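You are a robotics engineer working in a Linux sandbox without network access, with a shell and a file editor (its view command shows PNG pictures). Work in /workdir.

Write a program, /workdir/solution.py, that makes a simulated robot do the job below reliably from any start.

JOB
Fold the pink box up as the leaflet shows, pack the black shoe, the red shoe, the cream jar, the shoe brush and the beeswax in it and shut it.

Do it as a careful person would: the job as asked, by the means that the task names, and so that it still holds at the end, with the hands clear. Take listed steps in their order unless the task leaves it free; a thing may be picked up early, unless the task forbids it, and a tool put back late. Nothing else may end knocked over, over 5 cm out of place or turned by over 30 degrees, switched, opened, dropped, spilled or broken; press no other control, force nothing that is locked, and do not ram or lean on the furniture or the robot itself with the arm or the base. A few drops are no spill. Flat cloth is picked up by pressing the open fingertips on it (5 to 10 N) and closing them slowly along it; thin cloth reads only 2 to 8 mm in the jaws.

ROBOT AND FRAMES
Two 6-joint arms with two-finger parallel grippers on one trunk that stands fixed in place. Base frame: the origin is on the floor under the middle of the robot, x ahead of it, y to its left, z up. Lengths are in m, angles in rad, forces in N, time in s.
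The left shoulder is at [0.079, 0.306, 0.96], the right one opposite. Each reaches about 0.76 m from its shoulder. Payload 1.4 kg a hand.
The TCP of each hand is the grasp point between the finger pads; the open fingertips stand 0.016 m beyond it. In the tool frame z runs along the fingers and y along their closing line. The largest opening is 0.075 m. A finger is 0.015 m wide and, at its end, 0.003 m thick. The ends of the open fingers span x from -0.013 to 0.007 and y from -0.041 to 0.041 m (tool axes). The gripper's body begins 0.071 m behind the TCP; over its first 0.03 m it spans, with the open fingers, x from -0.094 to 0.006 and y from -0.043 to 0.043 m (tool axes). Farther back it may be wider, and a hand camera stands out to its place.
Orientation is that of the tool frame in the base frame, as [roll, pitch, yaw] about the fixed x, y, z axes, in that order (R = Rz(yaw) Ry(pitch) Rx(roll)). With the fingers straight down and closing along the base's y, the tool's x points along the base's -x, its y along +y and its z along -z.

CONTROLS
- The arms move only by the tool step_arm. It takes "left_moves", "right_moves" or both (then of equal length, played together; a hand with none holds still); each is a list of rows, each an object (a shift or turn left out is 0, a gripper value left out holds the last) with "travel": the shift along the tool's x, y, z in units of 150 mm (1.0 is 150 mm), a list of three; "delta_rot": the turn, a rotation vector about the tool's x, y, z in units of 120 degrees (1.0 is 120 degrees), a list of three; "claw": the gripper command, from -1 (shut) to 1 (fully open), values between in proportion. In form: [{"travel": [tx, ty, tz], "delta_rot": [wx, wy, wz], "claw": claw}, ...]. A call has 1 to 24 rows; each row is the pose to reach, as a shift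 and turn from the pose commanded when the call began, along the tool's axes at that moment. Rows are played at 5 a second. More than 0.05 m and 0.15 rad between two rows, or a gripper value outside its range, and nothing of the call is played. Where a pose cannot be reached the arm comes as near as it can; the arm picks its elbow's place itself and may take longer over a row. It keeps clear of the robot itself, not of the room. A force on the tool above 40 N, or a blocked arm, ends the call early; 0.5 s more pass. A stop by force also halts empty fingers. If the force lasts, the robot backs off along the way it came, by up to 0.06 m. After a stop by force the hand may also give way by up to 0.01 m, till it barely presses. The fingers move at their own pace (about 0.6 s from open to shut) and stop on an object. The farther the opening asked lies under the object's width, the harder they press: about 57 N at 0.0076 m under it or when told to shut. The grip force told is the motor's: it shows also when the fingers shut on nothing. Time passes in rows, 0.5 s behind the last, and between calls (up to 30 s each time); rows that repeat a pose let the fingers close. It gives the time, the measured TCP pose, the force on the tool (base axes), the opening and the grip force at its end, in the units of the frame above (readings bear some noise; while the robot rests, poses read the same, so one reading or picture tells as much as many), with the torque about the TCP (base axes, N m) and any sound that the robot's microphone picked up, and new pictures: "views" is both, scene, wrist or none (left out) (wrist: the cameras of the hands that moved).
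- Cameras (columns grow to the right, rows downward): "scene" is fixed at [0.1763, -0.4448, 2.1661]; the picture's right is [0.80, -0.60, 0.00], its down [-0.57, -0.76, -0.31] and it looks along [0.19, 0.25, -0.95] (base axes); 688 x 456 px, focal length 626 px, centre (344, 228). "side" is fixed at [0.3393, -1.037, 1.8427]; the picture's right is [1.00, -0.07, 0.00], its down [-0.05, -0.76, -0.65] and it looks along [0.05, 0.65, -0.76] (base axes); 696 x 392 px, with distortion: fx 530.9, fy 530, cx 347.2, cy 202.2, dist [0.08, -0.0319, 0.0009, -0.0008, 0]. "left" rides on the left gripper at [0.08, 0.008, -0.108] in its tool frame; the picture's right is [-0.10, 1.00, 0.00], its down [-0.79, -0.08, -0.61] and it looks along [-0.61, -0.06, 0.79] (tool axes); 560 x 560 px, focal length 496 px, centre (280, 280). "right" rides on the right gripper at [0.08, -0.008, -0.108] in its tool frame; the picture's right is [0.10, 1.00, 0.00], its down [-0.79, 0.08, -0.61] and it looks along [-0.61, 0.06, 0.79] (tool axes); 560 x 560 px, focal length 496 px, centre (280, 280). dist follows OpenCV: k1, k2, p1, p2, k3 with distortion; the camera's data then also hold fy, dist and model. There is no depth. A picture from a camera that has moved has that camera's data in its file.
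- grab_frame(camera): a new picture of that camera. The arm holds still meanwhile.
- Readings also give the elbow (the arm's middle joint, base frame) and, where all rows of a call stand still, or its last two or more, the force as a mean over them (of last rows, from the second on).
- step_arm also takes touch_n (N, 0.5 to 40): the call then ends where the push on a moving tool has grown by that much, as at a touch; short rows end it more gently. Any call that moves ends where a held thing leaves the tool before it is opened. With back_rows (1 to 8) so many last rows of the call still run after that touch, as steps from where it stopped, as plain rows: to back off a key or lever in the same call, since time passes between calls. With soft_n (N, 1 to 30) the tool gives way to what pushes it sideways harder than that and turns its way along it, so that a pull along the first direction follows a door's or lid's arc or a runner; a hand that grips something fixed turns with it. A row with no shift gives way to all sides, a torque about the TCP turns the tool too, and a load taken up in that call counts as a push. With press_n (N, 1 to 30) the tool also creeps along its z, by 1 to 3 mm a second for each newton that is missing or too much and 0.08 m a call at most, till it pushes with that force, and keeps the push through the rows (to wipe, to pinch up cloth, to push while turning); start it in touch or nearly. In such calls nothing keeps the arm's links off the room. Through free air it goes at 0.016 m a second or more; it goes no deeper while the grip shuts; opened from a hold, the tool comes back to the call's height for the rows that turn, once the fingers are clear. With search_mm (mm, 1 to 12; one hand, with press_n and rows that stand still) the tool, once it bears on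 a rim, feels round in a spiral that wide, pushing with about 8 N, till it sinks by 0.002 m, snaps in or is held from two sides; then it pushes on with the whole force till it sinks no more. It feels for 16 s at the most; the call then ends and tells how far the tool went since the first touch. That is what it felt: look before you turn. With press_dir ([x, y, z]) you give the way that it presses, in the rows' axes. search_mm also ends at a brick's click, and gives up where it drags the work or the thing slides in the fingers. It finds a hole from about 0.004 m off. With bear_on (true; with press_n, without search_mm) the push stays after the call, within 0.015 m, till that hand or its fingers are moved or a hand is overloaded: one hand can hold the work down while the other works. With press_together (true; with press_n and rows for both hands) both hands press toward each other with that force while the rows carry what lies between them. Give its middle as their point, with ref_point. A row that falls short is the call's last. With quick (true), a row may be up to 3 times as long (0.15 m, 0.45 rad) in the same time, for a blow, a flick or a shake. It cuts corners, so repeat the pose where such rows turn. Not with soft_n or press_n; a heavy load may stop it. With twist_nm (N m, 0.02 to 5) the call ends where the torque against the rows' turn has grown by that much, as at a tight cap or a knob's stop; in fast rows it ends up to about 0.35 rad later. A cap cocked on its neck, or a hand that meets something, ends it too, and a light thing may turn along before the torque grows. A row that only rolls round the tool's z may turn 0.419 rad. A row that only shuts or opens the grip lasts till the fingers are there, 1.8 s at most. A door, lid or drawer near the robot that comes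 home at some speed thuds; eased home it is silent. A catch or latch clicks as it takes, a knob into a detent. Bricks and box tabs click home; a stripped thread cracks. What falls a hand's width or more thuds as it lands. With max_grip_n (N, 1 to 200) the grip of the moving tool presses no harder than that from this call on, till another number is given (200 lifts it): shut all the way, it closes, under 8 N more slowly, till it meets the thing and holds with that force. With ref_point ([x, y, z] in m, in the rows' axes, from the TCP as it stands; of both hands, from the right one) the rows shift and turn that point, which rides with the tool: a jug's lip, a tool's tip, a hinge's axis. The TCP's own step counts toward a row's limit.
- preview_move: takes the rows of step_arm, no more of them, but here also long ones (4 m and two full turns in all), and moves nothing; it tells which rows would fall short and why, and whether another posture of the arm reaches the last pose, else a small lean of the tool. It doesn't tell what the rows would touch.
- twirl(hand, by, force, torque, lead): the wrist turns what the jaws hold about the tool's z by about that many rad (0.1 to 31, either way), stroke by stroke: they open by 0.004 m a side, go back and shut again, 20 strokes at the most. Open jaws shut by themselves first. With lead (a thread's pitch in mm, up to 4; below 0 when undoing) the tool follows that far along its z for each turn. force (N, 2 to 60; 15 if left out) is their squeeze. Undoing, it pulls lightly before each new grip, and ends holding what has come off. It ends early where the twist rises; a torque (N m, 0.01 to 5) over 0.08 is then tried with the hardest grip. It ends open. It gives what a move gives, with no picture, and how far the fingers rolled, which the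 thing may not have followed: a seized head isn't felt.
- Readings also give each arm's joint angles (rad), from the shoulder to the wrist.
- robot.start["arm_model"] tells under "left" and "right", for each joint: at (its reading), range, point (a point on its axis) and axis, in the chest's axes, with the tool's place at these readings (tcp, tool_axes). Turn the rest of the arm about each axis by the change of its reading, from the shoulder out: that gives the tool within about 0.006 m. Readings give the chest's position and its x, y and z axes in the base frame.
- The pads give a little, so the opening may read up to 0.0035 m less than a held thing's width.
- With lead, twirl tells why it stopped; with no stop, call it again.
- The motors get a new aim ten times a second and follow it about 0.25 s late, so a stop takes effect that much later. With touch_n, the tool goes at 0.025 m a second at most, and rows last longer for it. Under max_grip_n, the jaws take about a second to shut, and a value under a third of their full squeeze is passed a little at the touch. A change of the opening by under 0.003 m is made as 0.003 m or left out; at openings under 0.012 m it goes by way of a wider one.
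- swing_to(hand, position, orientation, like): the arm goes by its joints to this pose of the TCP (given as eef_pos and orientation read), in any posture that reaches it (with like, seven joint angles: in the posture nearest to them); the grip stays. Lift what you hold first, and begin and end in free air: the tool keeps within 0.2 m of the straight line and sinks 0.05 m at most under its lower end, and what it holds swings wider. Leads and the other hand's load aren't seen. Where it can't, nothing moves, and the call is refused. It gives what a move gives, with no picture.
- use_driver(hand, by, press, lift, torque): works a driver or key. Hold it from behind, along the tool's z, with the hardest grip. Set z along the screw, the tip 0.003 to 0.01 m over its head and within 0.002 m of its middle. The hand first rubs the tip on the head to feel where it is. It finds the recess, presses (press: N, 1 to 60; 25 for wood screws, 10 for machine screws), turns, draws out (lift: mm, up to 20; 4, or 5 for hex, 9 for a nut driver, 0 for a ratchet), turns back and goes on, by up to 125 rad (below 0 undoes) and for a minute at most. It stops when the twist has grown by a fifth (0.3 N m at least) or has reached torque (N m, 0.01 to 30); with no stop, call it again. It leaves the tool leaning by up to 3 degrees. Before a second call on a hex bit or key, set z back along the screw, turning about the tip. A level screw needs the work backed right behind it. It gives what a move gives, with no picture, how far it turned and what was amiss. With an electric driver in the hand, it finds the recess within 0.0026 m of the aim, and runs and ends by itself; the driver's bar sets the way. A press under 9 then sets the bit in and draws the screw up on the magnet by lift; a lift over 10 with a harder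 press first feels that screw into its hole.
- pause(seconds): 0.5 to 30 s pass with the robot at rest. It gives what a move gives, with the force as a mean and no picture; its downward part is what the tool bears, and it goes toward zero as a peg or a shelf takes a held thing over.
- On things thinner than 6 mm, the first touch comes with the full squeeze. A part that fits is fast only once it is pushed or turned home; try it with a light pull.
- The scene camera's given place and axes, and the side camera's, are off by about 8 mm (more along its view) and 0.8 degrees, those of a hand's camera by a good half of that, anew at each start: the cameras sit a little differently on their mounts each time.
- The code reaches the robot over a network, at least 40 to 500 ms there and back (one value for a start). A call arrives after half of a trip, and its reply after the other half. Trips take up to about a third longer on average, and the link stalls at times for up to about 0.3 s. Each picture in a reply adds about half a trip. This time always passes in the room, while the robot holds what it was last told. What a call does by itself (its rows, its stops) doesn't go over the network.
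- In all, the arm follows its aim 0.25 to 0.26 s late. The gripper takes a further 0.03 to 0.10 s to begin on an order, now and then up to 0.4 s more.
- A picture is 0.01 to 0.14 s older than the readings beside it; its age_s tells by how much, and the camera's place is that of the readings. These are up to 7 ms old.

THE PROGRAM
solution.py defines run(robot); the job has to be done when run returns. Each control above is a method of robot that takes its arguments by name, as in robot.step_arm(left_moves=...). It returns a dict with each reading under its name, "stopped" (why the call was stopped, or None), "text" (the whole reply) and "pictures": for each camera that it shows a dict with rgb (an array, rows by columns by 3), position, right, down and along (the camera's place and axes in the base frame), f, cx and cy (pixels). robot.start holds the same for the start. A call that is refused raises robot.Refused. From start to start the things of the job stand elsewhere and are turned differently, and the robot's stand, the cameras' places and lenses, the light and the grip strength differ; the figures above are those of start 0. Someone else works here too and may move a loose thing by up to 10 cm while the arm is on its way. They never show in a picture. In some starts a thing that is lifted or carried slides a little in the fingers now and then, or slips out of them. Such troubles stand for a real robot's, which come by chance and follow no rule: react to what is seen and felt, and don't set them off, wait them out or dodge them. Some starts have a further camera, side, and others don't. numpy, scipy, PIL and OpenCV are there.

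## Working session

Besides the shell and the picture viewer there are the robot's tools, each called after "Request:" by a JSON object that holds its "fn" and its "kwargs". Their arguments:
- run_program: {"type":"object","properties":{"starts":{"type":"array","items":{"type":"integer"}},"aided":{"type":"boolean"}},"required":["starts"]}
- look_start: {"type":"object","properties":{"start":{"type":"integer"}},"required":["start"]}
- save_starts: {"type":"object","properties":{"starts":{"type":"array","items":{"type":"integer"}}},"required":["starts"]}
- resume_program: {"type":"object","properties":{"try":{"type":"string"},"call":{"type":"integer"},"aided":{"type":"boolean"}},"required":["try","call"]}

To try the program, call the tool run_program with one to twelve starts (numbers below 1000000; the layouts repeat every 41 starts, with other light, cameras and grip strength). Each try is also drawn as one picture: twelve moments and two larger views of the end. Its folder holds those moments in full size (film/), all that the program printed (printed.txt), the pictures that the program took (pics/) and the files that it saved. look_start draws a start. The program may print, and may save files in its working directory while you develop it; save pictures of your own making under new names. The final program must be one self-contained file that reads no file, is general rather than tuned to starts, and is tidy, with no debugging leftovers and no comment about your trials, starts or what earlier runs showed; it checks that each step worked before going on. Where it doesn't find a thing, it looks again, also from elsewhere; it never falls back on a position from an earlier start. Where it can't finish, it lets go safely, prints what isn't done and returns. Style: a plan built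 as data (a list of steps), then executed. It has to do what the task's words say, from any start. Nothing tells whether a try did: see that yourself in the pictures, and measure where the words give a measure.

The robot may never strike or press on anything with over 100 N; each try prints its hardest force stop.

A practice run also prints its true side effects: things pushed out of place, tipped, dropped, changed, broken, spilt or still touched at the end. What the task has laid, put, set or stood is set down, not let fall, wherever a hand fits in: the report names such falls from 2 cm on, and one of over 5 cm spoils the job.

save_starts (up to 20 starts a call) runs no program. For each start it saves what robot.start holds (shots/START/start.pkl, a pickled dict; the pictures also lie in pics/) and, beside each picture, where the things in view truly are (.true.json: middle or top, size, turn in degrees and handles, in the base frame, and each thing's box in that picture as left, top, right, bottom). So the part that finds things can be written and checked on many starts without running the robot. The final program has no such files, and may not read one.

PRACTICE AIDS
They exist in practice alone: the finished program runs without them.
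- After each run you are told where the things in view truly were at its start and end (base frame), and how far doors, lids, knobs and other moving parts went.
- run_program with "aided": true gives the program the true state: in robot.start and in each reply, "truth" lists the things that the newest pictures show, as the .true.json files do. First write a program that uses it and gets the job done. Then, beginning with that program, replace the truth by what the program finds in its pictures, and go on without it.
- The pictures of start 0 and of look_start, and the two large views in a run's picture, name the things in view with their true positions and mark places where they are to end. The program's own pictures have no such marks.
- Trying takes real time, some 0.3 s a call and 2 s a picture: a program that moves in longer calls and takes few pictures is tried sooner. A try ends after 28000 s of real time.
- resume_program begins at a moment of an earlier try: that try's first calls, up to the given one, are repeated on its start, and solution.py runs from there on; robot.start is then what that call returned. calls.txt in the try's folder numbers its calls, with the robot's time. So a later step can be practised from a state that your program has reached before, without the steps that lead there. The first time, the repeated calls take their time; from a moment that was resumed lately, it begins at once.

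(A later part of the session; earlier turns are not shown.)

Request:
{"fn": "resume_program", "kwargs": {"try": "065_start18", "call": 160, "aided": true}}

```text
start 18: the program ran to its end; ended at 485 s after 88 calls; force stops 0; side effects: none; picture: runs/067_start18/film.png
truly, at the start (base frame, m): pink box middle [0.369, -0.078, 0.741], turned -2.0 degrees; black shoe middle [0.467, 0.286, 0.755], turned 96.0 degrees; pink box inside top [0.369, -0.077, 0.743], turned -2.0 degrees; red shoe middle [0.308, 0.339, 0.755], turned -48.0 degrees; cream jar middle [0.199, -0.373, 0.755], turned 26.0 degrees; shoe brush middle [0.521, -0.323, 0.753], turned -135.0 degrees; beeswax middle [0.433, -0.295, 0.751], turned -139.0 degrees; pink box inner wall middle [0.363, -0.215, 0.741], turned to 0.0 degrees (shut 90.0, open 0.0); pink box wall top middle [0.364, -0.192, 0.741], turned to -0.0 degrees (shut 90.0, open 0.0); pink box front wall middle [0.365, -0.168, 0.741], turned to -0.0 degrees (shut 90.0, open 0.0); pink box left front ear middle [0.223, -0.164, 0.741], turned to 0.0 degrees (shut 90.0, open 0.0); pink box left side middle [0.227, -0.072, 0.741], turned to 0.0 degrees (shut 90.0, open 0.0); pink box right front ear middle [0.507, -0.175, 0.741], turned to 0.0 degrees (shut 90.0, open 0.0); orange last forepart middle [0.326, -0.445, 0.767], turned -90.0 degrees; pink box right side middle [0.511, -0.084, 0.741], turned to 0.0 degrees (shut 90.0, open 0.0); pink box back wall middle [0.372, 0.011, 0.741], turned to -0.0 degrees (shut 90.0, open 0.0)
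truly, at the end (base frame, m): pink box middle [0.4, -0.001, 0.741], turned 90.0 degrees; black shoe middle [0.467, 0.286, 0.755], turned 96.0 degrees; pink box inside top [0.399, -0.001, 0.743], turned 90.0 degrees; red shoe middle [0.308, 0.339, 0.755], turned -48.0 degrees; cream jar middle [0.199, -0.373, 0.755], turned 26.0 degrees; shoe brush middle [0.521, -0.323, 0.753], turned -135.0 degrees; beeswax middle [0.433, -0.295, 0.751], turned -139.0 degrees; red last forepart middle [0.327, -0.53, 0.767], turned -90.0 degrees; green last forepart middle [0.326, -0.615, 0.767], turned -90.0 degrees; orange last forepart middle [0.326, -0.445, 0.767], turned -90.0 degrees; yellow last forepart middle [0.471, -0.53, 0.767], turned -90.0 degrees; blue last forepart middle [0.471, -0.615, 0.767], turned -90.0 degrees
truly, parts that move: pink box inner wall turns from 90 (shut) to 0 (open) degrees: 0 at the start, -0.1 to 4 on the way, -0 at the end; pink box wall top turns from 90 (shut) to 0 (open) degrees: -0 at the start, -0.1 to 1.9 on the way, 0 at the end; pink box front wall turns from 90 (shut) to 0 (open) degrees: -0 at the start, -7.8 to 0.8 on the way, -0 at the end; pink box left front ear turns from 90 (shut) to 0 (open) degrees: 0 at the start, -2.8 to 139.3 on the way, 78.5 at the end; pink box left side turns from 90 (shut) to 0 (open) degrees: 0 at the start, 0 to 86.6 on the way, 81.9 at the end; pink box right front ear turns from 90 (shut) to 0 (open) degrees: 0 at the start, -1 to 138.6 on the way, 78.2 at the end; pink box right side turns from 90 (shut) to 0 (open) degrees: 0 at the start, 0 to 86.8 on the way, 82.6 at the end; pink box back wall turns from 90 (shut) to 0 (open) degrees: -0 at the start, -0.6 to 1.9 on the way, 0.1 at the end
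== carry score 22 right {'sense': 1, 'along': 0.0, 'pitch': 0, 'radius': 23} None
  clamped tip [ 2.9 23. ] P [ 0.2 -0.   0.2] g2 SL84 FL-3 BL-4
  there tip [-9.6 22.8] P [ 0.1  0.  -0. ] g2 SL84 FL-3 BL-4
scene 0.86 [400.1  -0.4  90. ] SL86 SR86 | 399 -1 z742 yaw90 t0 
CHECKPOINT carried call 170 t315
== left front ear score 10 right {'radius': 30, 'height': 1, 'ahead': 0} (array([  70., -125.]), [-0.18, -0.18, -0.97])
  clamped miss [-1.5 -0.2 -1.2] P [-0.2 -0.   0.6] g2 SL86 SR82 FR-1 BL-4
  over miss [ 2.8 -2.  -0.4] P [-0.8  0.4  0.7] g2 SL86 SR82 FL139 FR-1 BL-4 FW-1
  rel miss [-2.1 -4.  -3.6] P [-0.4  0.3  1.4] g20 SL83 SR82 FL79 FR-1 BL-4 FW-1
scene 0.83 [400.8   0.3  90.2] SL86 SR87 FL77 | 400 -2 z742 yaw90 t0 
CHECKPOINT leftfrontear call 191 t360
== right front ear score 10 left {'radius': 30, 'height': 1, 'ahead': 0} (array([-65.,   0.]), [-0.0, -0.0, -1.0])
  clamped miss [-0.  -0.3 -0.5] P [-0.  -0.1  0.2] g2 SL83 SR87 FL79 BL-4
  !! the left forearm leant on something, up to 11 N
  over miss [1.8 0.7 0.2] P [-0.3 -0.3  0.1] g2 SL83 SR86 FL79 FR139 BL-4 BR-1
  !! the left forearm leant on something, up to 12 N
  rel miss [ 0.2  2.6 -2. ] P [-0.2 -0.1  0.8] g20 SL83 SR82 FL79 FR78 BL-4
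scene 0.86 [401.8  -2.2  90.1] SL86 SR87 FL78 FR76 | 400 -3 z741 yaw90 t0 
CHECKPOINT rightfrontear call 212 t403
== left back ear score 16 right {'radius': 30, 'height': 1, 'ahead': 50} (array([  70., -125.]), [-0.0, -0.5, -0.87])
  clamped miss [0.3 2.4 3. ] P [ 0.2 -0.2 -2.1] g2 SL83 FR78 BL52 FW1
  over miss [8.  4.2 1.9] P [-0.5 -0.7 -0.7] g2 SL81 SR82 FL79 FR78 BL140 FW-8 WT2 IW4 BW2
  rel miss [-0.8 -0.3 -1.6] P [-0.1 -0.2  1.1] g20 SL82 SR82 FR78 BL79
scene 0.84 [401.3  -3.2  90.4] SL86 SR87 FL81 FR75 BL77 | 400 -5 z742 yaw91 t0 
CHECKPOINT leftbackear call 230 t444
== right back ear score 17 left {'radius': 30, 'height': 1, 'ahead': 50} (array([ -70., -125.]), [0.18, -0.18, -0.97])
  clamped miss [-0.9 -0.7  2.6] P [ 0.4 -0.  -2.1] g2 SR83 FL78 BR51 FW1 BW-1
  over miss [ 3.8 -2.8  0.8] P [-0.1  0.5 -0.5] g2 SL82 SR82 FL78 FR78 BR139 FW-2 WT1 BW1
  rel miss [-0.2  0.9 -0.8] P [ 0.1 -0.   0.4] g20 SL82 SR83 FL78 BR79
scene 0.83 [400.9  -1.5  89.8] SL86 SR86 FL81 FR75 BL77 BR76 | 400 -1 z741 yaw90 t0 
CHECKPOINT rightbackear call 248 t484
```

```bash
cd /workdir && ls runs/067_start18/film; grep -n "" runs/067_start18/calls.txt | sed -n 196,212p | cut -c1-150; python3 mont.py last 2 600 'film/*@5:9'
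```

```text
00_298s.png
01_298s.png
02_316s.png
03_316s.png
04_333s.png
05_360s.png
06_381s.png
07_403s.png
08_427s.png
09_444s.png
10_485s.png
11_485s.png
196:196 369.1 s step_arm
197:197 371.6 s step_arm
198:198 373.1 s step_arm
199:199 374.3 s step_arm
200:200 375.6 s step_arm
201:201 376.7 s step_arm
202:202 377.8 s step_arm
203:203 381.0 s step_arm
204:204 386.5 s step_arm
205:205 389.5 s pause
206:206 393.8 s step_arm
207:207 395.3 s step_arm
208:208 396.9 s step_arm
209:209 399.0 s swing_to
210:210 401.2 s swing_to
211:211 402.7 s step_arm
212:212 403.1 s grab_frame
/workdir/runs/067_start18 4
```

View /workdir/v/a.png

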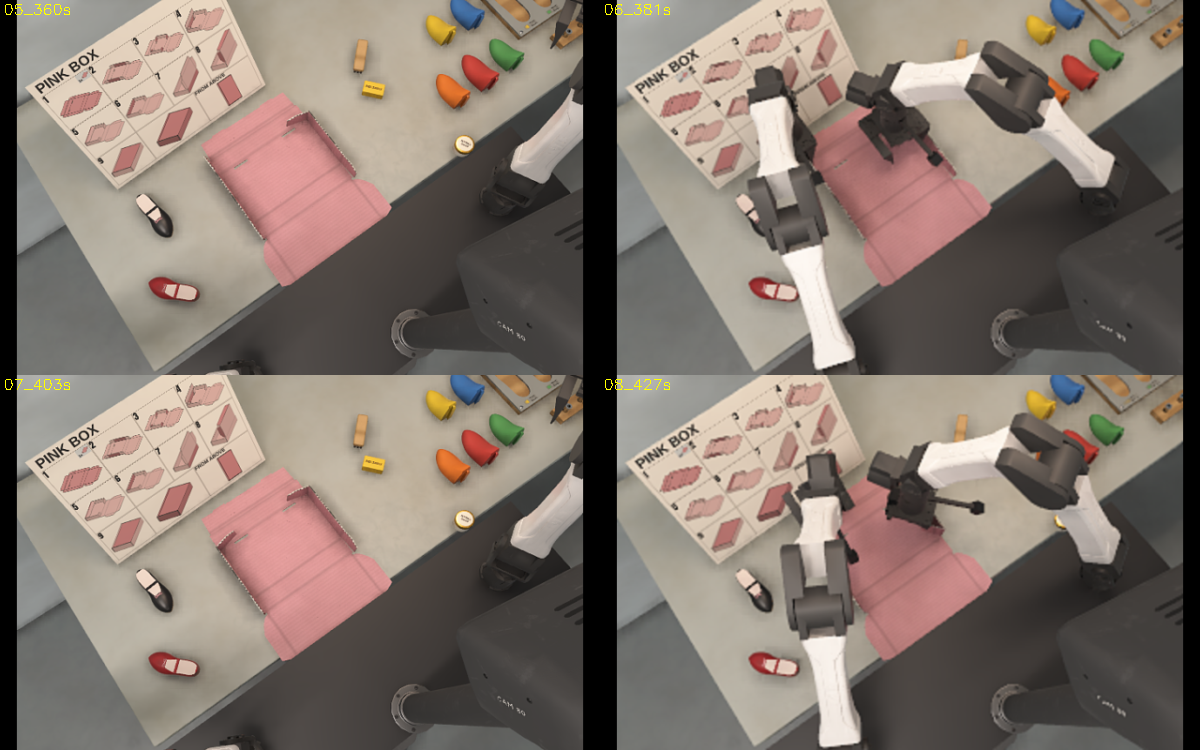

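```bash
cd /workdir && cat > /tmp/a.py <<'E'
exec(open('/workdir/dry.py').read())
load('runs/067_start18/ck_leftfrontear.pkl')
s,k,h=arrange(*ear_options(cell,'right front ear')); print(s, w.state[17:29], w.state[47:57])
def B(arm,p,true):
    e=arm.plan(p)[0]
    return apply(w.stand(arm.hand),balls(arm.hand,e+w.offsets(arm.hand)+sag(arm.hand,e),p.gap)) if true else balls(arm.hand,e,p.gap)
for a in range(0,141,20):
    o=[]
    for t in (0,1):
        d=np.linalg.norm(B(k.arm,k.at(a),t)[:,None]-B(h.arm,h.at(0,1),t),axis=2)-np.maximum(RADII[:,None]+RADII,10); i=np.unravel_index(d.argmin(),d.shape); o+=[d.min().round(),int(i[0]),int(i[1])]
    b=B(k.arm,k.at(a),1); print(a,o,np.degrees(k.arm.plan(k.at(a))[0]), (b[:,0]+RADII).max().round(), b[(b[:,0]+RADII).argmax()])
E
python3 /tmp/a.py
```

```text
10.284328924300723 [-0.8  0.1 -0.1 -2.9  1.8  3.8  0.5 -0.1 -0.3  0.4 -1.8  2.8] [-5.6 -2.8  3.1  0.1 -0.4  5.7  1.2  0.3  0.2 -0.1]
0 [np.float64(101.0), 13, 8, np.float64(92.0), 13, 23] [-17.7  67.4 -43.8  67.9  -5.3 -22.5] 636.0 [598.7 115.6 943.1]
20 [np.float64(82.0), 11, 23, np.float64(67.0), 11, 23] [-20.5  69.  -47.5  69.8  -5.2  -5.3] 630.0 [593.3  87.5 944.7]
40 [np.float64(55.0), 11, 23, np.float64(43.0), 9, 8] [-23.3  67.5 -44.8  68.4  -5.2  11.8] 616.0 [579.4  62.5 946.2]
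60 [np.float64(25.0), 9, 8, np.float64(20.0), 9, 10] [-26.   63.5 -37.1  64.6  -5.1  29.2] 596.0 [558.6  43.5 947.4]
80 [np.float64(13.0), 9, 10, np.float64(4.0), 23, 24] [-28.2  58.2 -27.   59.6  -5.   47. ] 570.0 [533.4  32.5 948. ]
100 [np.float64(10.0), 23, 24, np.float64(-7.0), 23, 24] [-29.7  52.7 -16.3  54.4  -5.   65.4] 544.0 [506.9  31.  948.1]
120 [np.float64(14.0), 8, 10, np.float64(1.0), 23, 24] [-30.3  47.3  -5.9  49.4  -5.   84.8] 519.0 [482.4  39.1 947.6]
140 [np.float64(32.0), 8, 12, np.float64(22.0), 23, 24] [-29.8  42.5   3.3  45.   -5.  105.4] 520.0 [511.3 168.5 902.4]
```

```bash
cd /workdir && python3 - <<'E'
p='src/f_plan.py'; s=open(p).read()
old=s[s.index('def between('):s.index('class Sweep:')]
s=s.replace(old,'''def between(these, those):
    """The least room between the balls of two arms, pose by pose: truly, and as the robot reckons when it moves."""
    distances = np.linalg.norm(these[:, (0, 2, 1, 2), :, None] - those[:, (0, 1, 2, 2), None], axis=-1)
    return (distances - np.maximum(RADII[:, None] + RADII, 10)).min()


''')
s=s.replace('''            real, aimed = (balls(arm.hand, q, pose.gap) for q in (expected, command))
            self.balls.append((real, aimed))
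            self.room = min(self.room, beam_clearance(real), beam_clearance(aimed), hand_height(pose.tool, pose.gap))''','''            world = arm.cell.world
            true, read, aimed = (balls(arm.hand, q, pose.gap) for q in (expected + world.offsets(arm.hand), expected, command))
            true = apply(world.stand(arm.hand), true)
            self.balls.append((true, read, aimed))
            self.room = min(self.room, beam_clearance(np.r_[true, aimed]), hand_height(pose.tool, pose.gap))''')
s=s.replace("and the balls that it fills there as it stands and as it is commanded.","and the balls that it fills there: truly, as read and as commanded.")
open(p,'w').write(s)
p='src/g_fold.py'; s=open(p).read()
s=s.replace("for lean in (-30, -15, 0, 15)]","for lean in (-30, -15, 0, 15, 30)]")
s+='''class Roll(Finger):
    """The inner fingertip lifts the front wall by the inner wall's edge, pushes it over and presses it down inside."""

    WIDTH, TORQUE, BACK, GAP, LEAN = 87.6, 430.0, 2.7, 55.0, -2.0
    TOP, TOP_WIDTH = 41.1, 6.6

    def tip(self, x, z, force=(0, 0), gap=GAP, lean=LEAN):
        return self.at(x, z, lean, gap, force, inner=True)

    def beside(self, height, force=(0, 0), off=5.0):
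        return self.tip(self.WIDTH + self.BACK + off, height - CARD / 2, force)

    def rising(self, angle, rest, overlap):
        """The three panels rise as one, their edge so far up the finger's back."""
        need = self.TORQUE / self.WIDTH * np.clip((angle - rest) / (29 + 0.4 * rest), 0, 1)
        inward = min(8.0, max(need, 2.0) / max(sin(angle), 0.01))
        lift = (need - inward * sin(angle)) / max(cos(angle), 0.3)
        x, z = self.WIDTH * cos(angle) + CARD / 2 * sin(angle), self.WIDTH * sin(angle) - CARD / 2 * cos(angle)
        return self.tip(x + self.BACK + 0.17 * overlap, z - overlap, (-inward, lift))

    def tipping(self, angle, overlap):
        """The front wall stands against the sides, and the inner wall tips over by an angle."""
        radius = self.WIDTH - self.TOP - overlap
        along, across = np.array([-sin(angle), cos(angle)]), np.array([-cos(angle), -sin(angle)])
        x, z = (self.BACK, self.TOP) + radius * along - CARD / 2 * across
        return self.tip(x, z, across * self.TORQUE / radius * min(angle / 28, 1) - along * 3 * cos(angle))

    def sinking(self, angle, overlap):
        """The inner wall goes down from level, while the outer pad backs the front wall."""
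        radius = self.WIDTH - self.TOP - self.TOP_WIDTH - self.BACK - overlap
        x = -self.TOP_WIDTH - radius * cos(angle) - CARD / 2 * sin(angle)
        z = self.TOP - radius * sin(angle) + CARD / 2 * cos(angle)
        return self.tip(x, z, (0, -self.TORQUE / radius * cos(angle)), CARD / 2 - x, 0)

    def outline(self):
        return [self.beside(60), self.rising(0, 0, 0), self.rising(45, 0, 8), self.tipping(28, 8), self.tipping(60, 8),
                self.sinking(20, 8), self.sinking(80, 8)]


def roll_options(cell):
    frame = crease_frame(cell.world, "front wall")
    rolls = [Roll(arm, frame, sense, pitch) for arm in cell.arms.values() for sense in (1, -1)
             for pitch in (-30, -20, -10, 0, 10, 20)]
    return ([(roll, roll.outline(), abs(roll.pitch) / 6) for roll in rolls],
            holds(cell, [(x, 45) for x in (-35, 0, 35)], (70, 90, 110), (0, -3, -22)),
            raised(cell.world, "front wall", "wall top", "inner wall", "left tab", "right tab", "left front ear", "right front ear"))


'''
open(p,'w').write(s)
E
cat > /tmp/a.py <<'E'
exec(open('/workdir/dry.py').read())
load('runs/067_start18/ck_rightbackear.pkl')
for yaw in (0,30,60,90,-30,180):
  for y in (-120,-50,20):
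    out=[]
    for x in (340,390,440):
        w.state[:3]=x,y*(1 if yaw<100 else -1),yaw; s,k,h=arrange(*roll_options(cell)); out.append('%4.0f %s'%(s,k and k.arm.hand[0]+str(k.pitch)))
    print(yaw,y,out)
E
time python3 /tmp/a.py
```

```text
Traceback (most recent call last):
  File "/tmp/a.py", line 7, in <module>
    w.state[:3]=x,y*(1 if yaw<100 else -1),yaw; s,k,h=arrange(*roll_options(cell)); out.append('%4.0f %s'%(s,k and k.arm.hand[0]+str(k.pitch)))
                                                      ~~~~~~~^^^^^^^^^^^^^^^^^^^^^
  File "<string>", line 855, in arrange
  File "<string>", line 849, in usable
  File "<string>", line 835, in __init__
  File "<string>", line 185, in beam_clearance
ValueError: operands could not be broadcast together with shapes (68,) (34,) 

real	0m0.516s
user	0m0.548s
sys	0m0.051s
```

```bash
cd /workdir && sed -i 's/beam_clearance(np.r_\[true, aimed\]), hand_height/beam_clearance(true), beam_clearance(aimed), hand_height/' src/f_plan.py && time python3 /tmp/a.py
```

```text
0 -120 ['   3 r-10', '   2 r0', '   3 r0']
0 -50 ['  12 r0', '  11 r10', '   9 r10']
0 20 ['  14 r20', '  12 r0', '   8 r0']
30 -120 ['   2 r-10', ' -21 r0', ' -22 r-20']
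30 -50 ['   2 r20', '   5 r10', '   2 r0']
30 20 ['   1 r0', '   5 r0', '   0 r-30']
60 -120 ['  -4 r0', '  -1 r0', ' -32 r-20']
60 -50 ['  -2 r-10', '   1 r-10', '  -7 r-30']
60 20 ['  -4 r-10', '  -3 r-30', '  -4 r-30']
90 -120 ['   4 r0', '   3 r10', '-inf None']
90 -50 ['  -4 r20', '  -2 r20', '-inf None']
90 20 ['  -9 r-30', '-inf None', '-inf None']
-30 -120 ['  14 r20', '   7 r0', '   2 r0']
-30 -50 ['  14 r20', '  14 r20', '   7 r0']
-30 20 ['  14 r20', '  14 r20', '  14 r20']
180 -120 ['   4 l0', '   5 l0', '   7 l0']
180 -50 ['  13 l0', '  13 l0', '   9 l10']
180 20 ['  16 l0', '  14 l0', '  13 l0']
real	0m43.081s
user	0m41.910s
sys	0m1.347s
```

```bash
cd /workdir && python3 - <<'E'
p='src/h_move.py'; s=open(p).read()
s=s.replace('''def carry_options(cell, goal):
    world = cell.world
    boxes = glide(world.box(), goal, 4)
''','''def route(start, stops, count):
    return [start] + [box for a, b in zip([start] + stops, stops) for box in glide(a, b, count)[1:]]


def carry_options(cell, stops):
    world = cell.world
    boxes = route(world.box(), stops, 3)
''').replace('''def carry(cell, goal):
    world = cell.world
    score, clamp, _ = arrange(*carry_options(cell, goal))''','''def carry(cell, *stops):
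    world, stops, goal = cell.world, list(stops), stops[-1]
    score, clamp, _ = arrange(*carry_options(cell, stops))''').replace("for box in glide(start, goal, 12)[1:]]","for box in route(start, stops, 10)[1:]]")
open(p,'w').write(s)
E
cat > y4.py <<'E'
def meet(roll, force):
    touch_table(roll, roll.beside(10), roll.beside(0, (0, -2)))
    roll.arm.move(roll.beside(0, (-3, -3), 0), roll.beside(0, (-force, -2), 0), step=6)
    show("push", roll)
    roll.frame = shift(*np.clip(roll.miss()[:2], -10, 10)) @ roll.frame
    roll.arm.move(roll.beside(0, (-force, -2), 0), step=6)
def run(robot):
    cell = begin(robot); DEV.strict = True; w = cell.world
    carry(cell, shift(350,-35,TABLE)@rz(50), shift(330,-50,TABLE)@rz(15), shift(380,-35,TABLE)@rz(0)); scene(cell); checkpoint(cell, 'B')
    score, roll, hold = arrange(*roll_options(cell)); note('roll', score, roll, hold); arm = roll.arm
    take_places(cell, roll, roll.beside(60), hold); frame = roll.frame
    meet(roll, 7)
    for a in range(6, 43, 6): arm.move(roll.rising(a, 0, 0), step=4); show(a, roll)
    roll.frame = frame
    arm.move(roll.beside(50, off=0), step=5); arm.move(roll.beside(12), step=10); show('rel', roll)
    touch_table(roll, roll.beside(10), roll.beside(0, (0, -2)))
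    ov = 87.6*sin(now('front wall')+0.5*now('wall top')+0.45*now('inner wall')); z0 = max(ov-9, 0); ov -= z0; print('overlap', ov, z0)
    arm.move(roll.beside(z0), roll.beside(z0, (-3, 0), 0), step=5)
    for a in range(20, 101, 20): arm.move(*[roll.rising(b, 8, ov) for b in (a-10, a-5, a)][a==20:], step=5); show(a, roll)
    for a in range(30, 91, 15): arm.move(*[roll.tipping(b, ov) for b in (a-10, a-5, a)], step=5); show(('tip', a), roll)
    cell.look('scene')
    for a in range(0, 91, 15): arm.move(*[roll.sinking(b, ov) for b in (a-10, a-5, a)][2*(a==0):], step=5, views='wrist'); show(('sink', a), roll)
    cell.call('pause', seconds=1); arm.move(*[roll.tip(-20, 12, gap=35, lean=0)]*3, roll.tip(-20, 70, gap=35, lean=0)); show('rel', roll)
    leave_places(cell, roll, hold); cell.look('scene'); print(hinges()); checkpoint(cell, 'roll')
E
./mk.sh y4.py runs/067_start18/ck_rightbackear.pkl
```

```text
call 248
```

Request:
{"fn": "resume_program", "kwargs": {"try": "067_start18", "call": 248, "aided": true}}

```text
start 18: the program crashed; ended at 485 s after 0 calls; force stops 0; side effects: none; picture: runs/068_start18/film.png
truly, at the start (base frame, m): pink box middle [0.369, -0.078, 0.741], turned -2.0 degrees; black shoe middle [0.467, 0.286, 0.755], turned 96.0 degrees; pink box inside top [0.369, -0.077, 0.743], turned -2.0 degrees; red shoe middle [0.308, 0.339, 0.755], turned -48.0 degrees; cream jar middle [0.199, -0.373, 0.755], turned 26.0 degrees; shoe brush middle [0.521, -0.323, 0.753], turned -135.0 degrees; beeswax middle [0.433, -0.295, 0.751], turned -139.0 degrees; pink box inner wall middle [0.363, -0.215, 0.741], turned to 0.0 degrees (shut 90.0, open 0.0); pink box wall top middle [0.364, -0.192, 0.741], turned to -0.0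 degrees (shut 90.0, open 0.0); pink box front wall middle [0.365, -0.168, 0.741], turned to -0.0 degrees (shut 90.0, open 0.0); pink box left front ear middle [0.223, -0.164, 0.741], turned to 0.0 degrees (shut 90.0, open 0.0); pink box left side middle [0.227, -0.072, 0.741], turned to 0.0 degrees (shut 90.0, open 0.0); pink box right front ear middle [0.507, -0.175, 0.741], turned to 0.0 degrees (shut 90.0, open 0.0); orange last forepart middle [0.326, -0.445, 0.767], turned -90.0 degrees; pink box right side middle [0.511, -0.084, 0.741], turned to 0.0 degrees (shut 90.0, open 0.0); pink box back wall middle [0.372, 0.011, 0.741], turned to -0.0 degrees (shut 90.0, open 0.0)
truly, at the end (base frame, m): pink box middle [0.4, -0.001, 0.741], turned 90.0 degrees; black shoe middle [0.467, 0.286, 0.755], turned 96.0 degrees; pink box inside top [0.399, -0.001, 0.743], turned 90.0 degrees; red shoe middle [0.308, 0.339, 0.755], turned -48.0 degrees; cream jar middle [0.199, -0.373, 0.755], turned 26.0 degrees; shoe brush middle [0.521, -0.323, 0.753], turned -135.0 degrees; beeswax middle [0.433, -0.295, 0.751], turned -139.0 degrees; red last forepart middle [0.327, -0.53, 0.767], turned -90.0 degrees; green last forepart middle [0.326, -0.615, 0.767], turned -90.0 degrees; orange last forepart middle [0.326, -0.445, 0.767], turned -90.0 degrees; yellow last forepart middle [0.471, -0.53, 0.767], turned -90.0 degrees; blue last forepart middle [0.471, -0.615, 0.767], turned -90.0 degrees
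truly, parts that move: pink box inner wall turns from 90 (shut) to 0 (open) degrees: 0 at the start, -0.1 to 4 on the way, -0 at the end; pink box wall top turns from 90 (shut) to 0 (open) degrees: -0 at the start, -0.1 to 1.9 on the way, 0 at the end; pink box front wall turns from 90 (shut) to 0 (open) degrees: -0 at the start, -7.8 to 0.8 on the way, -0 at the end; pink box left front ear turns from 90 (shut) to 0 (open) degrees: 0 at the start, -2.8 to 139.3 on the way, 78.5 at the end; pink box left side turns from 90 (shut) to 0 (open) degrees: 0 at the start, 0 to 86.6 on the way, 81.9 at the end; pink box right front ear turns from 90 (shut) to 0 (open) degrees: 0 at the start, -1 to 138.6 on the way, 78.2 at the end; pink box right side turns from 90 (shut) to 0 (open) degrees: 0 at the start, 0 to 86.8 on the way, 82.6 at the end; pink box back wall turns from 90 (shut) to 0 (open) degrees: -0 at the start, -0.6 to 1.9 on the way, 0.1 at the end
Traceback (most recent call last):
  File "solution.py", line 1334, in run
    carry(cell, shift(350,-35,TABLE)@rz(50), shift(330,-50,TABLE)@rz(15), shift(380,-35,TABLE)@rz(0)); scene(cell); checkpoint(cell, 'B')
    ~~~~~^^^^^^^^^^^^^^^^^^^^^^^^^^^^^^^^^^^^^^^^^^^^^^^^^^^^^^^^^^^^^^^^^^^^^^^^^^^^^^^^^^^^^^^^^^^^
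  File "solution.py", line 1254, in carry
    note("carry", score, clamp)
    ~~~~^^^^^^^^^^^^^^^^^^^^^^^
  File "solution.py", line 1320, in note
    print('==', name, 'score %.0f' % score, way.arm.hand, {k: v for k, v in way.__dict__.items() if isinstance(v, (int, float))}, hold and (apply(inverse(DEV.cell.world.box()) @ hold.frame, (0,0,0))[:2], hold.turn[:3,2].round(2).tolist()))
                                            ^^^^^^^
AttributeError: 'NoneType' object has no attribute 'arm'
```

```bash
cd /workdir && cut -c1-150 $(ls -d runs/* | tail -1)/printed.txt | head -24
```

```text
Traceback (most recent call last):
  File "solution.py", line 1334, in run
    carry(cell, shift(350,-35,TABLE)@rz(50), shift(330,-50,TABLE)@rz(15), shift(380,-35,TABLE)@rz(0)); scene(cell); checkpoint(cell, 'B')
    ~~~~~^^^^^^^^^^^^^^^^^^^^^^^^^^^^^^^^^^^^^^^^^^^^^^^^^^^^^^^^^^^^^^^^^^^^^^^^^^^^^^^^^^^^^^^^^^^^
  File "solution.py", line 1254, in carry
    note("carry", score, clamp)
    ~~~~^^^^^^^^^^^^^^^^^^^^^^^
  File "solution.py", line 1320, in note
    print('==', name, 'score %.0f' % score, way.arm.hand, {k: v for k, v in way.__dict__.items() if isinstance(v, (int, float))}, hold and (apply(inve
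                                            ^^^^^^^
AttributeError: 'NoneType' object has no attribute 'arm'
```

```bash
cd /workdir && cat > dryrun.py <<'E'
# runs solution.py against an ideal robot without pictures, to catch crashes and infeasible steps
import pickle, sys, time
src = open('/workdir/solution.py').read(); exec(compile(src, 'solution.py', 'exec'))
class R:
    start = pickle.load(open('/workdir/shots/18/start.pkl', 'rb'))
    class Refused(Exception): pass
_rp = Arm.read_pose
Arm.read_pose = lambda s: forward(s.hand, s.plan(s.goal)[0]) if hasattr(s, 'goal') else _rp(s)
Arm.gap = lambda s: max(s.goal.gap, 2) if hasattr(s, 'goal') else 75
Arm.push = lambda s: s.goal.force
Arm.resume = lambda s: None
def fake(s, name, **a):
    DEV.calls += 1
    for k in ('left_moves', 'right_moves'):
        last = np.eye(4)
        for m in a.get(k, []):
            p = nudge(np.r_[np.array(m['travel'])*150, np.array(m['delta_rot'])*120]); d = inverse(last) @ p; last = p
            assert np.linalg.norm(d[:3,3]) < 50 and np.linalg.norm(turn_of(d)) < 8.59, ('row too long', d[:3,3], turn_of(d))
    return dict(stopped=None, text='')
Cell.call = fake; Cell.look = lambda s, c: None
World.see_box = lambda *a, **k: 1.0; World.search_box = lambda s, *a, **k: s.state
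show = scene = checkpoint = lambda *a: None; now = lambda n: 8.0; hinges = lambda: ''
t = time.time(); run(R()); print('dry ok', DEV.calls, 'calls %.0f s' % (time.time()-t))
E
sed -i 's/    carry(cell, shift(350,-35,TABLE)@rz(50), shift(330,-50,TABLE)@rz(15), shift(380,-35,TABLE)@rz(0));/    carry(cell, shift(355,-30,TABLE)@rz(50), shift(335,-45,TABLE)@rz(20)); carry(cell, shift(375,-40,TABLE)@rz(0));/' y4.py; ./mk.sh y4.py runs/067_start18/ck_rightbackear.pkl; python3 dryrun.py 2>&1 | tail -8
```

```text
call 248
== carry score 18 left {'sense': -1, 'along': 0.0, 'pitch': -30, 'radius': 23} None
== carry score 18 right {'sense': 1, 'along': 0.0, 'pitch': -30, 'radius': 23} None
== roll score 11 right {'sense': 1, 'along': 0.0, 'pitch': 10} (array([ 0., 45.]), [-0.09, -0.24, -0.97])
overlap 9.0 14.557376285897274

dry ok 307 calls 2 s
```

Request:
{"fn": "resume_program", "kwargs": {"try": "067_start18", "call": 248, "aided": true}}

```text
start 18: the program ran to its end; ended at 627 s after 78 calls; force stops 0; side effects: none; picture: runs/069_start18/film.png
truly, at the start (base frame, m): pink box middle [0.369, -0.078, 0.741], turned -2.0 degrees; black shoe middle [0.467, 0.286, 0.755], turned 96.0 degrees; pink box inside top [0.369, -0.077, 0.743], turned -2.0 degrees; red shoe middle [0.308, 0.339, 0.755], turned -48.0 degrees; cream jar middle [0.199, -0.373, 0.755], turned 26.0 degrees; shoe brush middle [0.521, -0.323, 0.753], turned -135.0 degrees; beeswax middle [0.433, -0.295, 0.751], turned -139.0 degrees; pink box inner wall middle [0.363, -0.215, 0.741], turned to 0.0 degrees (shut 90.0, open 0.0); pink box wall top middle [0.364, -0.192, 0.741], turned to -0.0 degrees (shut 90.0, open 0.0); pink box front wall middle [0.365, -0.168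, 0.741], turned to -0.0 degrees (shut 90.0, open 0.0); pink box left front ear middle [0.223, -0.164, 0.741], turned to 0.0 degrees (shut 90.0, open 0.0); pink box left side middle [0.227, -0.072, 0.741], turned to 0.0 degrees (shut 90.0, open 0.0); pink box right front ear middle [0.507, -0.175, 0.741], turned to 0.0 degrees (shut 90.0, open 0.0); orange last forepart middle [0.326, -0.445, 0.767], turned -90.0 degrees; pink box right side middle [0.511, -0.084, 0.741], turned to 0.0 degrees (shut 90.0, open 0.0); pink box back wall middle [0.372, 0.011, 0.741], turned to -0.0 degrees (shut 90.0, open 0.0)
truly, at the end (base frame, m): pink box middle [0.37, -0.039, 0.741], turned 0.0 degrees; black shoe middle [0.467, 0.286, 0.755], turned 96.0 degrees; pink box inside top [0.37, -0.038, 0.743], turned 0.0 degrees; red shoe middle [0.308, 0.339, 0.755], turned -48.0 degrees; cream jar middle [0.199, -0.373, 0.755], turned 26.0 degrees; shoe brush middle [0.521, -0.323, 0.753], turned -135.0 degrees; beeswax middle [0.433, -0.295, 0.751], turned -139.0 degrees; red last forepart middle [0.327, -0.53, 0.767], turned -90.0 degrees; green last forepart middle [0.326, -0.615, 0.767], turned -90.0 degrees; orange last forepart middle [0.326, -0.445, 0.767], turned -90.0 degrees; yellow last forepart middle [0.471, -0.53, 0.767], turned -90.0 degrees; blue last forepart middle [0.471, -0.615, 0.767], turned -90.0 degrees
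truly, parts that move: pink box inner wall turns from 90 (shut) to 0 (open) degrees: 0 at the start, 0 to 9.2 on the way, 0.8 at the end; pink box wall top turns from 90 (shut) to 0 (open) degrees: -0 at the start, -0.2 to 10.7 on the way, 0.6 at the end; pink box front wall turns from 90 (shut) to 0 (open) degrees: -0 at the start, -0 to 15.1 on the way, 1.1 at the end; pink box left front ear turns from 90 (shut) to 0 (open) degrees: 0 at the start, 0 to 78.5 on the way, 78.4 at the end; pink box left side turns from 90 (shut) to 0 (open) degrees: 0 at the start, 0 to 81.8 on the way, 81.8 at the end; pink box right front ear turns from 90 (shut) to 0 (open) degrees: 0 at the start, 0 to 78.2 on the way, 78.1 at the end; pink box right side turns from 90 (shut) to 0 (open) degrees: 0 at the start, 0 to 84 on the way, 82.5 at the end; pink box back wall turns from 90 (shut) to 0 (open) degrees: -0 at the start, -0.1 to 0.1 on the way, 0.1 at the end
2  0.3] g2 SR84 FR78 BR79
  there tip [36.7 25.4] P [-0.  -0.2  0.1] g2 SR84 FR78 BR79
scene 0.81 [374.7 -36.1   0.1] SL86 SR86 FL81 FR75 BL77 BR76 | 370 -39 z742 yaw0 t0 
CHECKPOINT B call 273 t528
== roll score 11 right {'sense': 1, 'along': 0.0, 'pitch': 10} (array([ 0., 45.]), [-0.09, -0.24, -0.97])
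  push tip [87.4 -1.3] P [-6.7  0.  -2. ] g54 SL82 SR83 BL79 BR79
  6 tip [89.2  7.1] P [-7.7  0.2  0.4] g54 SL82 SR83 BL79 BR79 FW4 WT2 IW2
  12 tip [87.9 15.7] P [-7.5  0.3  0.9] g54 SL82 SR83 BL79 BR79 FW7 WT4 IW4
  18 tip [84.8 26.1] P [-7.7  0.2  0.4] g54 SL82 SR83 BL79 BR79 FW11 WT8 IW7
  24 tip [80.7 35.1] P [-7.7  0.2  0.6] g54 SL82 SR83 BL79 BR79 FW15 WT11 IW9
  30 tip [41.3 50.7] P [-0.6  0.5  0.3] g54 FL78 FR78 BL79 BR79
  36 tip [36.  55.9] P [-0.2  0.3  0.4] g54 FL78 FR78 BL79 BR79
  42 tip [31.7 62.1] P [0.3 0.1 0.8] g54 FL78 FR78 BL79 BR79
  rel tip [95.6 10.4] P [ 0.1 -0.1  0.2] g54 SL82 SR83 BL79 BR79
overlap 0.6803574088930473 0
  20 tip [62.4 30.4] P [-1.3 -0.1  0. ] g54 SL82 SR83 BL79 BR79 FW1 WT1 IW1
  40 tip [32.9 60.9] P [ 0.   0.  -0.1] g54 FL78 FR78 BL79 BR79 FW1 WT1 IW1
  60 tip [18.7 78.3] P [ 0.1 -0.   0.6] g54 FL78 FR78 BL79 BR79 FW1 WT1 IW1
  80 tip [-6.1 89.9] P [ 0.1 -0.2 -0.1] g54 FL78 FR78 BL79 BR79 FW1 WT1 IW1
  100 tip [-37.4  91.6] P [-0.3 -0.1 -0.4] g54 FL78 FR78 BL79 BR79 FW1 WT1 IW1
  ('tip', 30) tip [-53.   71.8] P [-0.4 -0.2 -0.6] g54 FL78 FR78 BL79 BR79 FW1 WT1 IW1
  ('tip', 45) tip [-55.   59.2] P [ 0.2 -0.3 -0.1] g54 FL78 FR78 BL79 BR79 FW1 WT1 IW1
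  ('tip', 60) tip [-51.7  47.8] P [-0.1 -0.6 -0.9] g54 FL78 FR78 BL79 BR79 FW1 WT1 IW1
  ('tip', 75) tip [-44.2  30. ] P [ 0.3 -0.   0.7] g54 FL78 FR78 BL79 BR79 FW1 WT1 IW1
  ('tip', 90) tip [-36.3  19. ] P [ 0.2 -0.4 -0.2] g54 FL78 FR78 BL79 BR79 FW1 WT1 IW1
  ('sink', 0) tip [-32.8  13.9] P [-0.  -0.4 -0.7] g45 FL78 FR78 BL79 BR79 FW1 WT1 IW1
  ('sink', 15) tip [-31.9   4.6] P [-0.1 -0.4 -0.3] g45 FL78 FR78 BL79 BR79 FW1 WT1 IW1
  ('sink', 30) tip [-30.    2.1] P [-0.4 -0.3 -1.8] g42 FL78 FR78 BL79 BR79 FW1 WT1 IW1
  ('sink', 45) tip [-29.6   1.7] P [-0.2 -0.2 -2.7] g35 FL78 FR78 BL79 BR79 FW1 WT1 IW1
  ('sink', 60) tip [-27.6   1.9] P [ 0.5 -0.4 -2.4] g28 FL78 FR78 BL79 BR79 FW1 WT1 IW1
  ('sink', 75) tip [-19.3   2.2] P [ 0.4 -0.4 -1.3] g19 FL78 FR78 BL79 BR79 FW1 WT1 IW1
  ('sink', 90) tip [-7.2  4. ] P [-0.   0.1  0.2] g9 FL78 FR78 BL79 BR79 FW1 WT1 IW1
  rel tip [-19.7  69.2] P [-0.   0.2  0.2] g35 FL78 FR78 BL79 BR79 FW1 WT1 IW1

CHECKPOINT roll call 326 t626
```

```bash
cd /workdir && cut -c1-150 $(ls -d runs/* | tail -1)/printed.txt | sed 's/SL8. SR8. //' | head -24
```

```text
== carry score 18 left {'sense': -1, 'along': 0.0, 'pitch': -30, 'radius': 23} None
  clamped tip [ 2.  22.5] P [-0.   0.1  0.3] g2 SR84 FR78 BR79
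  there tip [-131.4   25.4] P [0.2 0.2 0.4] g2 SR84 FR78 BR79
== carry score 18 right {'sense': 1, 'along': 0.0, 'pitch': -30, 'radius': 23} None
  clamped tip [ 1.  22.5] P [-0.3 -0.2  0.3] g2 SR84 FR78 BR79
  there tip [36.7 25.4] P [-0.  -0.2  0.1] g2 SR84 FR78 BR79
scene 0.81 [374.7 -36.1   0.1] FL81 FR75 BL77 BR76 | 370 -39 z742 yaw0 t0 
CHECKPOINT B call 273 t528
== roll score 11 right {'sense': 1, 'along': 0.0, 'pitch': 10} (array([ 0., 45.]), [-0.09, -0.24, -0.97])
  push tip [87.4 -1.3] P [-6.7  0.  -2. ] g54 BL79 BR79
  6 tip [89.2  7.1] P [-7.7  0.2  0.4] g54 BL79 BR79 FW4 WT2 IW2
  12 tip [87.9 15.7] P [-7.5  0.3  0.9] g54 BL79 BR79 FW7 WT4 IW4
  18 tip [84.8 26.1] P [-7.7  0.2  0.4] g54 BL79 BR79 FW11 WT8 IW7
  24 tip [80.7 35.1] P [-7.7  0.2  0.6] g54 BL79 BR79 FW15 WT11 IW9
  30 tip [41.3 50.7] P [-0.6  0.5  0.3] g54 FL78 FR78 BL79 BR79
  36 tip [36.  55.9] P [-0.2  0.3  0.4] g54 FL78 FR78 BL79 BR79
  42 tip [31.7 62.1] P [0.3 0.1 0.8] g54 FL78 FR78 BL79 BR79
  rel tip [95.6 10.4] P [ 0.1 -0.1  0.2] g54 BL79 BR79
overlap 0.6803574088930473 0
  20 tip [62.4 30.4] P [-1.3 -0.1  0. ] g54 BL79 BR79 FW1 WT1 IW1
  40 tip [32.9 60.9] P [ 0.   0.  -0.1] g54 FL78 FR78 BL79 BR79 FW1 WT1 IW1
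  60 tip [18.7 78.3] P [ 0.1 -0.   0.6] g54 FL78 FR78 BL79 BR79 FW1 WT1 IW1
  80 tip [-6.1 89.9] P [ 0.1 -0.2 -0.1] g54 FL78 FR78 BL79 BR79 FW1 WT1 IW1
  100 tip [-37.4  91.6] P [-0.3 -0.1 -0.4] g54 FL78 FR78 BL79 BR79 FW1 WT1 IW1
```

```bash
cd /workdir && cat > y4.py <<'E'
def meet(roll, force):
    touch_table(roll, roll.beside(10), roll.beside(0, (0, -2)))
    roll.arm.move(roll.beside(0, (-3, -3), 0), roll.beside(0, (-force, -2), 0), step=6)
    show("push", roll)
    roll.frame = shift(*np.clip(roll.miss()[:2], -10, 10)) @ roll.frame
    roll.arm.move(roll.beside(0, (-force, -2), 0), step=6)
def hinges(): return ' '.join('%s%.1f' % (v, DEV.truth[k]['now']) for k, v in SHORT.items() if k in DEV.seen and v in ('FW', 'WT', 'IW', 'FL', 'SL'))
def run(robot):
    cell = begin(robot); DEV.strict = True; w = cell.world
    score, roll, hold = arrange(*roll_options(cell)); note('roll', score, roll, hold); arm = roll.arm
    take_places(cell, roll, roll.beside(60), hold); frame = roll.frame
    meet(roll, 7)
    arm.move(*[roll.rising(a, 0, 0) for a in (6, 12, 18, 21)], step=4); show(21, roll)
    cell.call('pause', seconds=5); show(21, roll)
    arm.move(*[roll.rising(a, 0, 0) for a in (18, 12, 6)], step=4); show(6, roll)
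    arm.move(roll.beside(4, (-2, 0), 0), roll.beside(4), step=4); show('rel', roll)
    roll.frame = frame
    meet(roll, 5); ov = 3
    for a in range(20, 81, 20): arm.move(*[roll.rising(b, 0, ov) for b in (a-15, a-10, a-5, a)], step=5); show(a, roll)
    checkpoint(cell, 'up'); assert roll.push()[0] < -2
    for k in range(3):
        x, z = roll.place(); ov = np.sqrt(87.6**2 - (x-3.5)**2) - z; print('overlap %.1f' % ov)
        if abs(ov-8.5) < 1.5: break
        p = roll.rising(80, 0, 8.5); p.force = p.force + (0, 0, -2.5*np.sign(8.5-ov)*(1+0.3*k)); arm.move(p, step=3); show('slide', roll)
    for a in (100,): arm.move(*[roll.rising(b, 0, ov) for b in (a-15, a-10, a-5, a)], step=5); show(a, roll)
    for a in range(30, 91, 15): arm.move(*[roll.tipping(b, ov) for b in (a-10, a-5, a)], step=5); show(('tip', a), roll); assert np.linalg.norm(roll.push()) > 3
    for a in range(0, 91, 15): arm.move(*[roll.sinking(b, ov) for b in (a-10, a-5, a)][2*(a==0):], step=5, views='wrist'); show(('sink', a), roll)
    cell.call('pause', seconds=1); arm.move(*[roll.tip(-20, 12, gap=35, lean=0)]*3, roll.tip(-20, 70, gap=35, lean=0)); show('rel', roll)
    leave_places(cell, roll, hold); cell.look('scene'); print(hinges()); checkpoint(cell, 'roll')
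E
./mk.sh y4.py runs/069_start18/ck_B.pkl; python3 dryrun.py 2>&1 | tail -3
```

```text
call 273
overlap 8.4

dry ok 314 calls 1 s
```

Request:
{"fn": "resume_program", "kwargs": {"try": "069_start18", "call": 273, "aided": true}}

```text
start 18: the program ran to its end; ended at 634 s after 52 calls; force stops 0; side effects: none; picture: runs/070_start18/film.png
truly, at the start (base frame, m): pink box middle [0.369, -0.078, 0.741], turned -2.0 degrees; black shoe middle [0.467, 0.286, 0.755], turned 96.0 degrees; pink box inside top [0.369, -0.077, 0.743], turned -2.0 degrees; red shoe middle [0.308, 0.339, 0.755], turned -48.0 degrees; cream jar middle [0.199, -0.373, 0.755], turned 26.0 degrees; shoe brush middle [0.521, -0.323, 0.753], turned -135.0 degrees; beeswax middle [0.433, -0.295, 0.751], turned -139.0 degrees; pink box inner wall middle [0.363, -0.215, 0.741], turned to 0.0 degrees (shut 90.0, open 0.0); pink box wall top middle [0.364, -0.192, 0.741], turned to -0.0 degrees (shut 90.0, open 0.0); pink box front wall middle [0.365, -0.168, 0.741], turned to -0.0 degrees (shut 90.0, open 0.0); pink box left front ear middle [0.223, -0.164, 0.741], turned to 0.0 degrees (shut 90.0, open 0.0); pink box left side middle [0.227, -0.072, 0.741], turned to 0.0 degrees (shut 90.0, open 0.0); pink box right front ear middle [0.507, -0.175, 0.741], turned to 0.0 degrees (shut 90.0, open 0.0); orange last forepart middle [0.326, -0.445, 0.767], turned -90.0 degrees; pink box right side middle [0.511, -0.084, 0.741], turned to 0.0 degrees (shut 90.0, open 0.0); pink box back wall middle [0.372, 0.011, 0.741], turned to -0.0 degrees (shut 90.0, open 0.0)
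truly, at the end (base frame, m): pink box middle [0.369, -0.008, 0.741], turned 1.0 degrees; black shoe middle [0.467, 0.287, 0.755], turned 95.0 degrees; pink box inside top [0.369, -0.007, 0.743], turned 1.0 degrees; red shoe middle [0.308, 0.339, 0.755], turned -48.0 degrees; cream jar middle [0.199, -0.373, 0.755], turned 26.0 degrees; shoe brush middle [0.521, -0.323, 0.753], turned -135.0 degrees; beeswax middle [0.433, -0.295, 0.751], turned -139.0 degrees; red last forepart middle [0.327, -0.53, 0.767], turned -90.0 degrees; green last forepart middle [0.326, -0.615, 0.767], turned -90.0 degrees; orange last forepart middle [0.326, -0.445, 0.767], turned -90.0 degrees; yellow last forepart middle [0.471, -0.53, 0.767], turned -90.0 degrees; blue last forepart middle [0.471, -0.615, 0.767], turned -90.0 degrees; pink box lid flap middle [0.366, 0.246, 0.742], turned to -0.0 degrees (shut 90.0, open 0.0)
truly, parts that move: pink box inner wall turns from 90 (shut) to 0 (open) degrees: 0 at the start, 0 to 13.5 on the way, 2.1 at the end; pink box wall top turns from 90 (shut) to 0 (open) degrees: -0 at the start, -0 to 62.4 on the way, 38.4 at the end; pink box front wall turns from 90 (shut) to 0 (open) degrees: -0 at the start, -0 to 104.4 on the way, 71.5 at the end; pink box left front ear turns from 90 (shut) to 0 (open) degrees: 0 at the start, 0 to 152.1 on the way, 90.3 at the end; pink box left side turns from 90 (shut) to 0 (open) degrees: 0 at the start, 0 to 81.8 on the way, 74 at the end; pink box right front ear turns from 90 (shut) to 0 (open) degrees: 0 at the start, 0 to 152.1 on the way, 90.3 at the end; pink box right side turns from 90 (shut) to 0 (open) degrees: 0 at the start, 0 to 84 on the way, 74 at the end; pink box back wall turns from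 90 (shut) to 0 (open) degrees: -0 at the start, -0.1 to 0.2 on the way, -0 at the end
== roll score 11 right {'sense': 1, 'along': 0.0, 'pitch': 10} (array([ 0., 45.]), [-0.09, -0.24, -0.97])
  push tip [87.6 -1.3] P [-6.7 -0.3 -2. ] g54 SL81.8 FW0.1 WT0.0 IW-0.0
  21 tip [83.8 31.5] P [-7.8 -0.2  0.4] g54 SL81.8 FW13.9 WT9.2 IW7.9
  21 tip [83.5 31.5] P [-7.8 -0.2  0.4] g54 SL81.8 FW13.9 WT9.4 IW8.0
  6 tip [89.1 10.8] P [-8.1 -0.2 -1.2] g54 SL81.8 FW4.0 WT4.7 IW4.4
  rel tip [95.8  4. ] P [-0.2  0.  -0.8] g54 SL81.8 FW1.1 WT1.3 IW1.4
  push tip [88.8 -1.2] P [-4.7 -0.4 -2.2] g54 SL81.8 FW1.0 WT1.3 IW1.3
  20 tip [83.9 26.9] P [-7.7 -0.1  0.4] g54 SL81.8 FW13.4 WT8.7 IW7.4
  40 tip [64.6 56.5] P [-7.  -0.1 -1.5] g54 SL81.8 FW35.8 WT10.5 IW9.0
  60 tip [35.4 76.5] P [-3.7  0.1 -1. ] g54 SL79.7 FW60.7 WT9.5 IW8.3
  80 tip [ 5.6 85.6] P [-2.5  0.  -0.1] g54 FL87.7 FW82.6 WT7.5 IW6.6
CHECKPOINT up call 302 t590
overlap 2.0
  slide tip [ 4.8 81.5] P [-2.6 -0.3 -3. ] g54 FL88.1 FW84.3 WT6.7 IW5.9
overlap 6.1
  slide tip [ 4.6 79.3] P [-2.3 -0.3 -2.9] g54 FL88.5 FW85.7 WT5.8 IW5.1
overlap 8.3
  100 tip [-17.  80.] P [-3.6 -0.4 -0.4] g54 FL115.3 FW94.5 WT11.7 IW9.5
  ('tip', 30) tip [-34.9  70.2] P [-5.   0.2 -4.5] g54 FL136.8 FW101.3 WT24.7 IW12.7
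  ('tip', 45) tip [-41.4  62.7] P [-3.3  0.3 -5.6] g54 FL140.4 FW103.0 WT35.0 IW12.6
  ('tip', 60) tip [-45.5  54.7] P [-1.8  0.2 -6.6] g54 FL141.7 FW104.0 WT45.9 IW12.2
  ('tip', 75) tip [-46.2  50.6] P [-0.5 -0.1 -9.5] g54 FL143.0 FW104.4 WT50.3 IW12.4
  ('tip', 90) tip [-45.1  48.9] P [  0.6  -0.5 -13.1] g55 FL145.1 FW104.3 WT51.8 IW13.1
  ('sink', 0) tip [-46.   46.4] P [  0.6  -0.3 -15.6] g36 FL147.9 FW103.8 WT54.6 IW13.3
  ('sink', 15) tip [-44.5  45.4] P [ -0.1  -0.5 -17.8] g36 FL149.2 FW103.6 WT55.6 IW13.5
  ('sink', 30) tip [-44.   44.4] P [ -0.3  -0.5 -18.7] g34 FL150.5 FW103.4 WT56.7 IW13.5
  ('sink', 45) tip [-43.9  44.2] P [ -0.   -0.5 -18.5] g30 FL151.4 FW103.0 WT57.8 IW13.5
  ('sink', 60) tip [-42.2  43.7] P [  0.6  -0.7 -16.8] g24 FL152.1 FW102.5 WT60.2 IW11.6
  ('sink', 75) tip [-38.6  43.7] P [  1.1  -0.7 -14.7] g17 FL151.7 FW102.1 WT61.6 IW10.4
  ('sink', 90) tip [-33.8  44.4] P [  2.1  -0.7 -11.9] g10 FL149.7 FW101.5 WT62.3 IW9.5
  rel tip [-22.   71.5] P [ 0.3 -0.2 -0.7] g35 FL97.3 FW88.5 WT43.3 IW3.6

CHECKPOINT roll call 325 t633
```

```bash
cd /workdir && cut -c1-150 $(ls -d runs/* | tail -1)/printed.txt | head -14
```

```text
== roll score 11 right {'sense': 1, 'along': 0.0, 'pitch': 10} (array([ 0., 45.]), [-0.09, -0.24, -0.97])
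  push tip [87.6 -1.3] P [-6.7 -0.3 -2. ] g54 SL81.8 FW0.1 WT0.0 IW-0.0
  21 tip [83.8 31.5] P [-7.8 -0.2  0.4] g54 SL81.8 FW13.9 WT9.2 IW7.9
  21 tip [83.5 31.5] P [-7.8 -0.2  0.4] g54 SL81.8 FW13.9 WT9.4 IW8.0
  6 tip [89.1 10.8] P [-8.1 -0.2 -1.2] g54 SL81.8 FW4.0 WT4.7 IW4.4
  rel tip [95.8  4. ] P [-0.2  0.  -0.8] g54 SL81.8 FW1.1 WT1.3 IW1.4
  push tip [88.8 -1.2] P [-4.7 -0.4 -2.2] g54 SL81.8 FW1.0 WT1.3 IW1.3
  20 tip [83.9 26.9] P [-7.7 -0.1  0.4] g54 SL81.8 FW13.4 WT8.7 IW7.4
  40 tip [64.6 56.5] P [-7.  -0.1 -1.5] g54 SL81.8 FW35.8 WT10.5 IW9.0
  60 tip [35.4 76.5] P [-3.7  0.1 -1. ] g54 SL79.7 FW60.7 WT9.5 IW8.3
  80 tip [ 5.6 85.6] P [-2.5  0.  -0.1] g54 FL87.7 FW82.6 WT7.5 IW6.6
CHECKPOINT up call 302 t590
overlap 2.0
  slide tip [ 4.8 81.5] P [-2.6 -0.3 -3. ] g54 FL88.1 FW84.3 WT6.7 IW5.9
```

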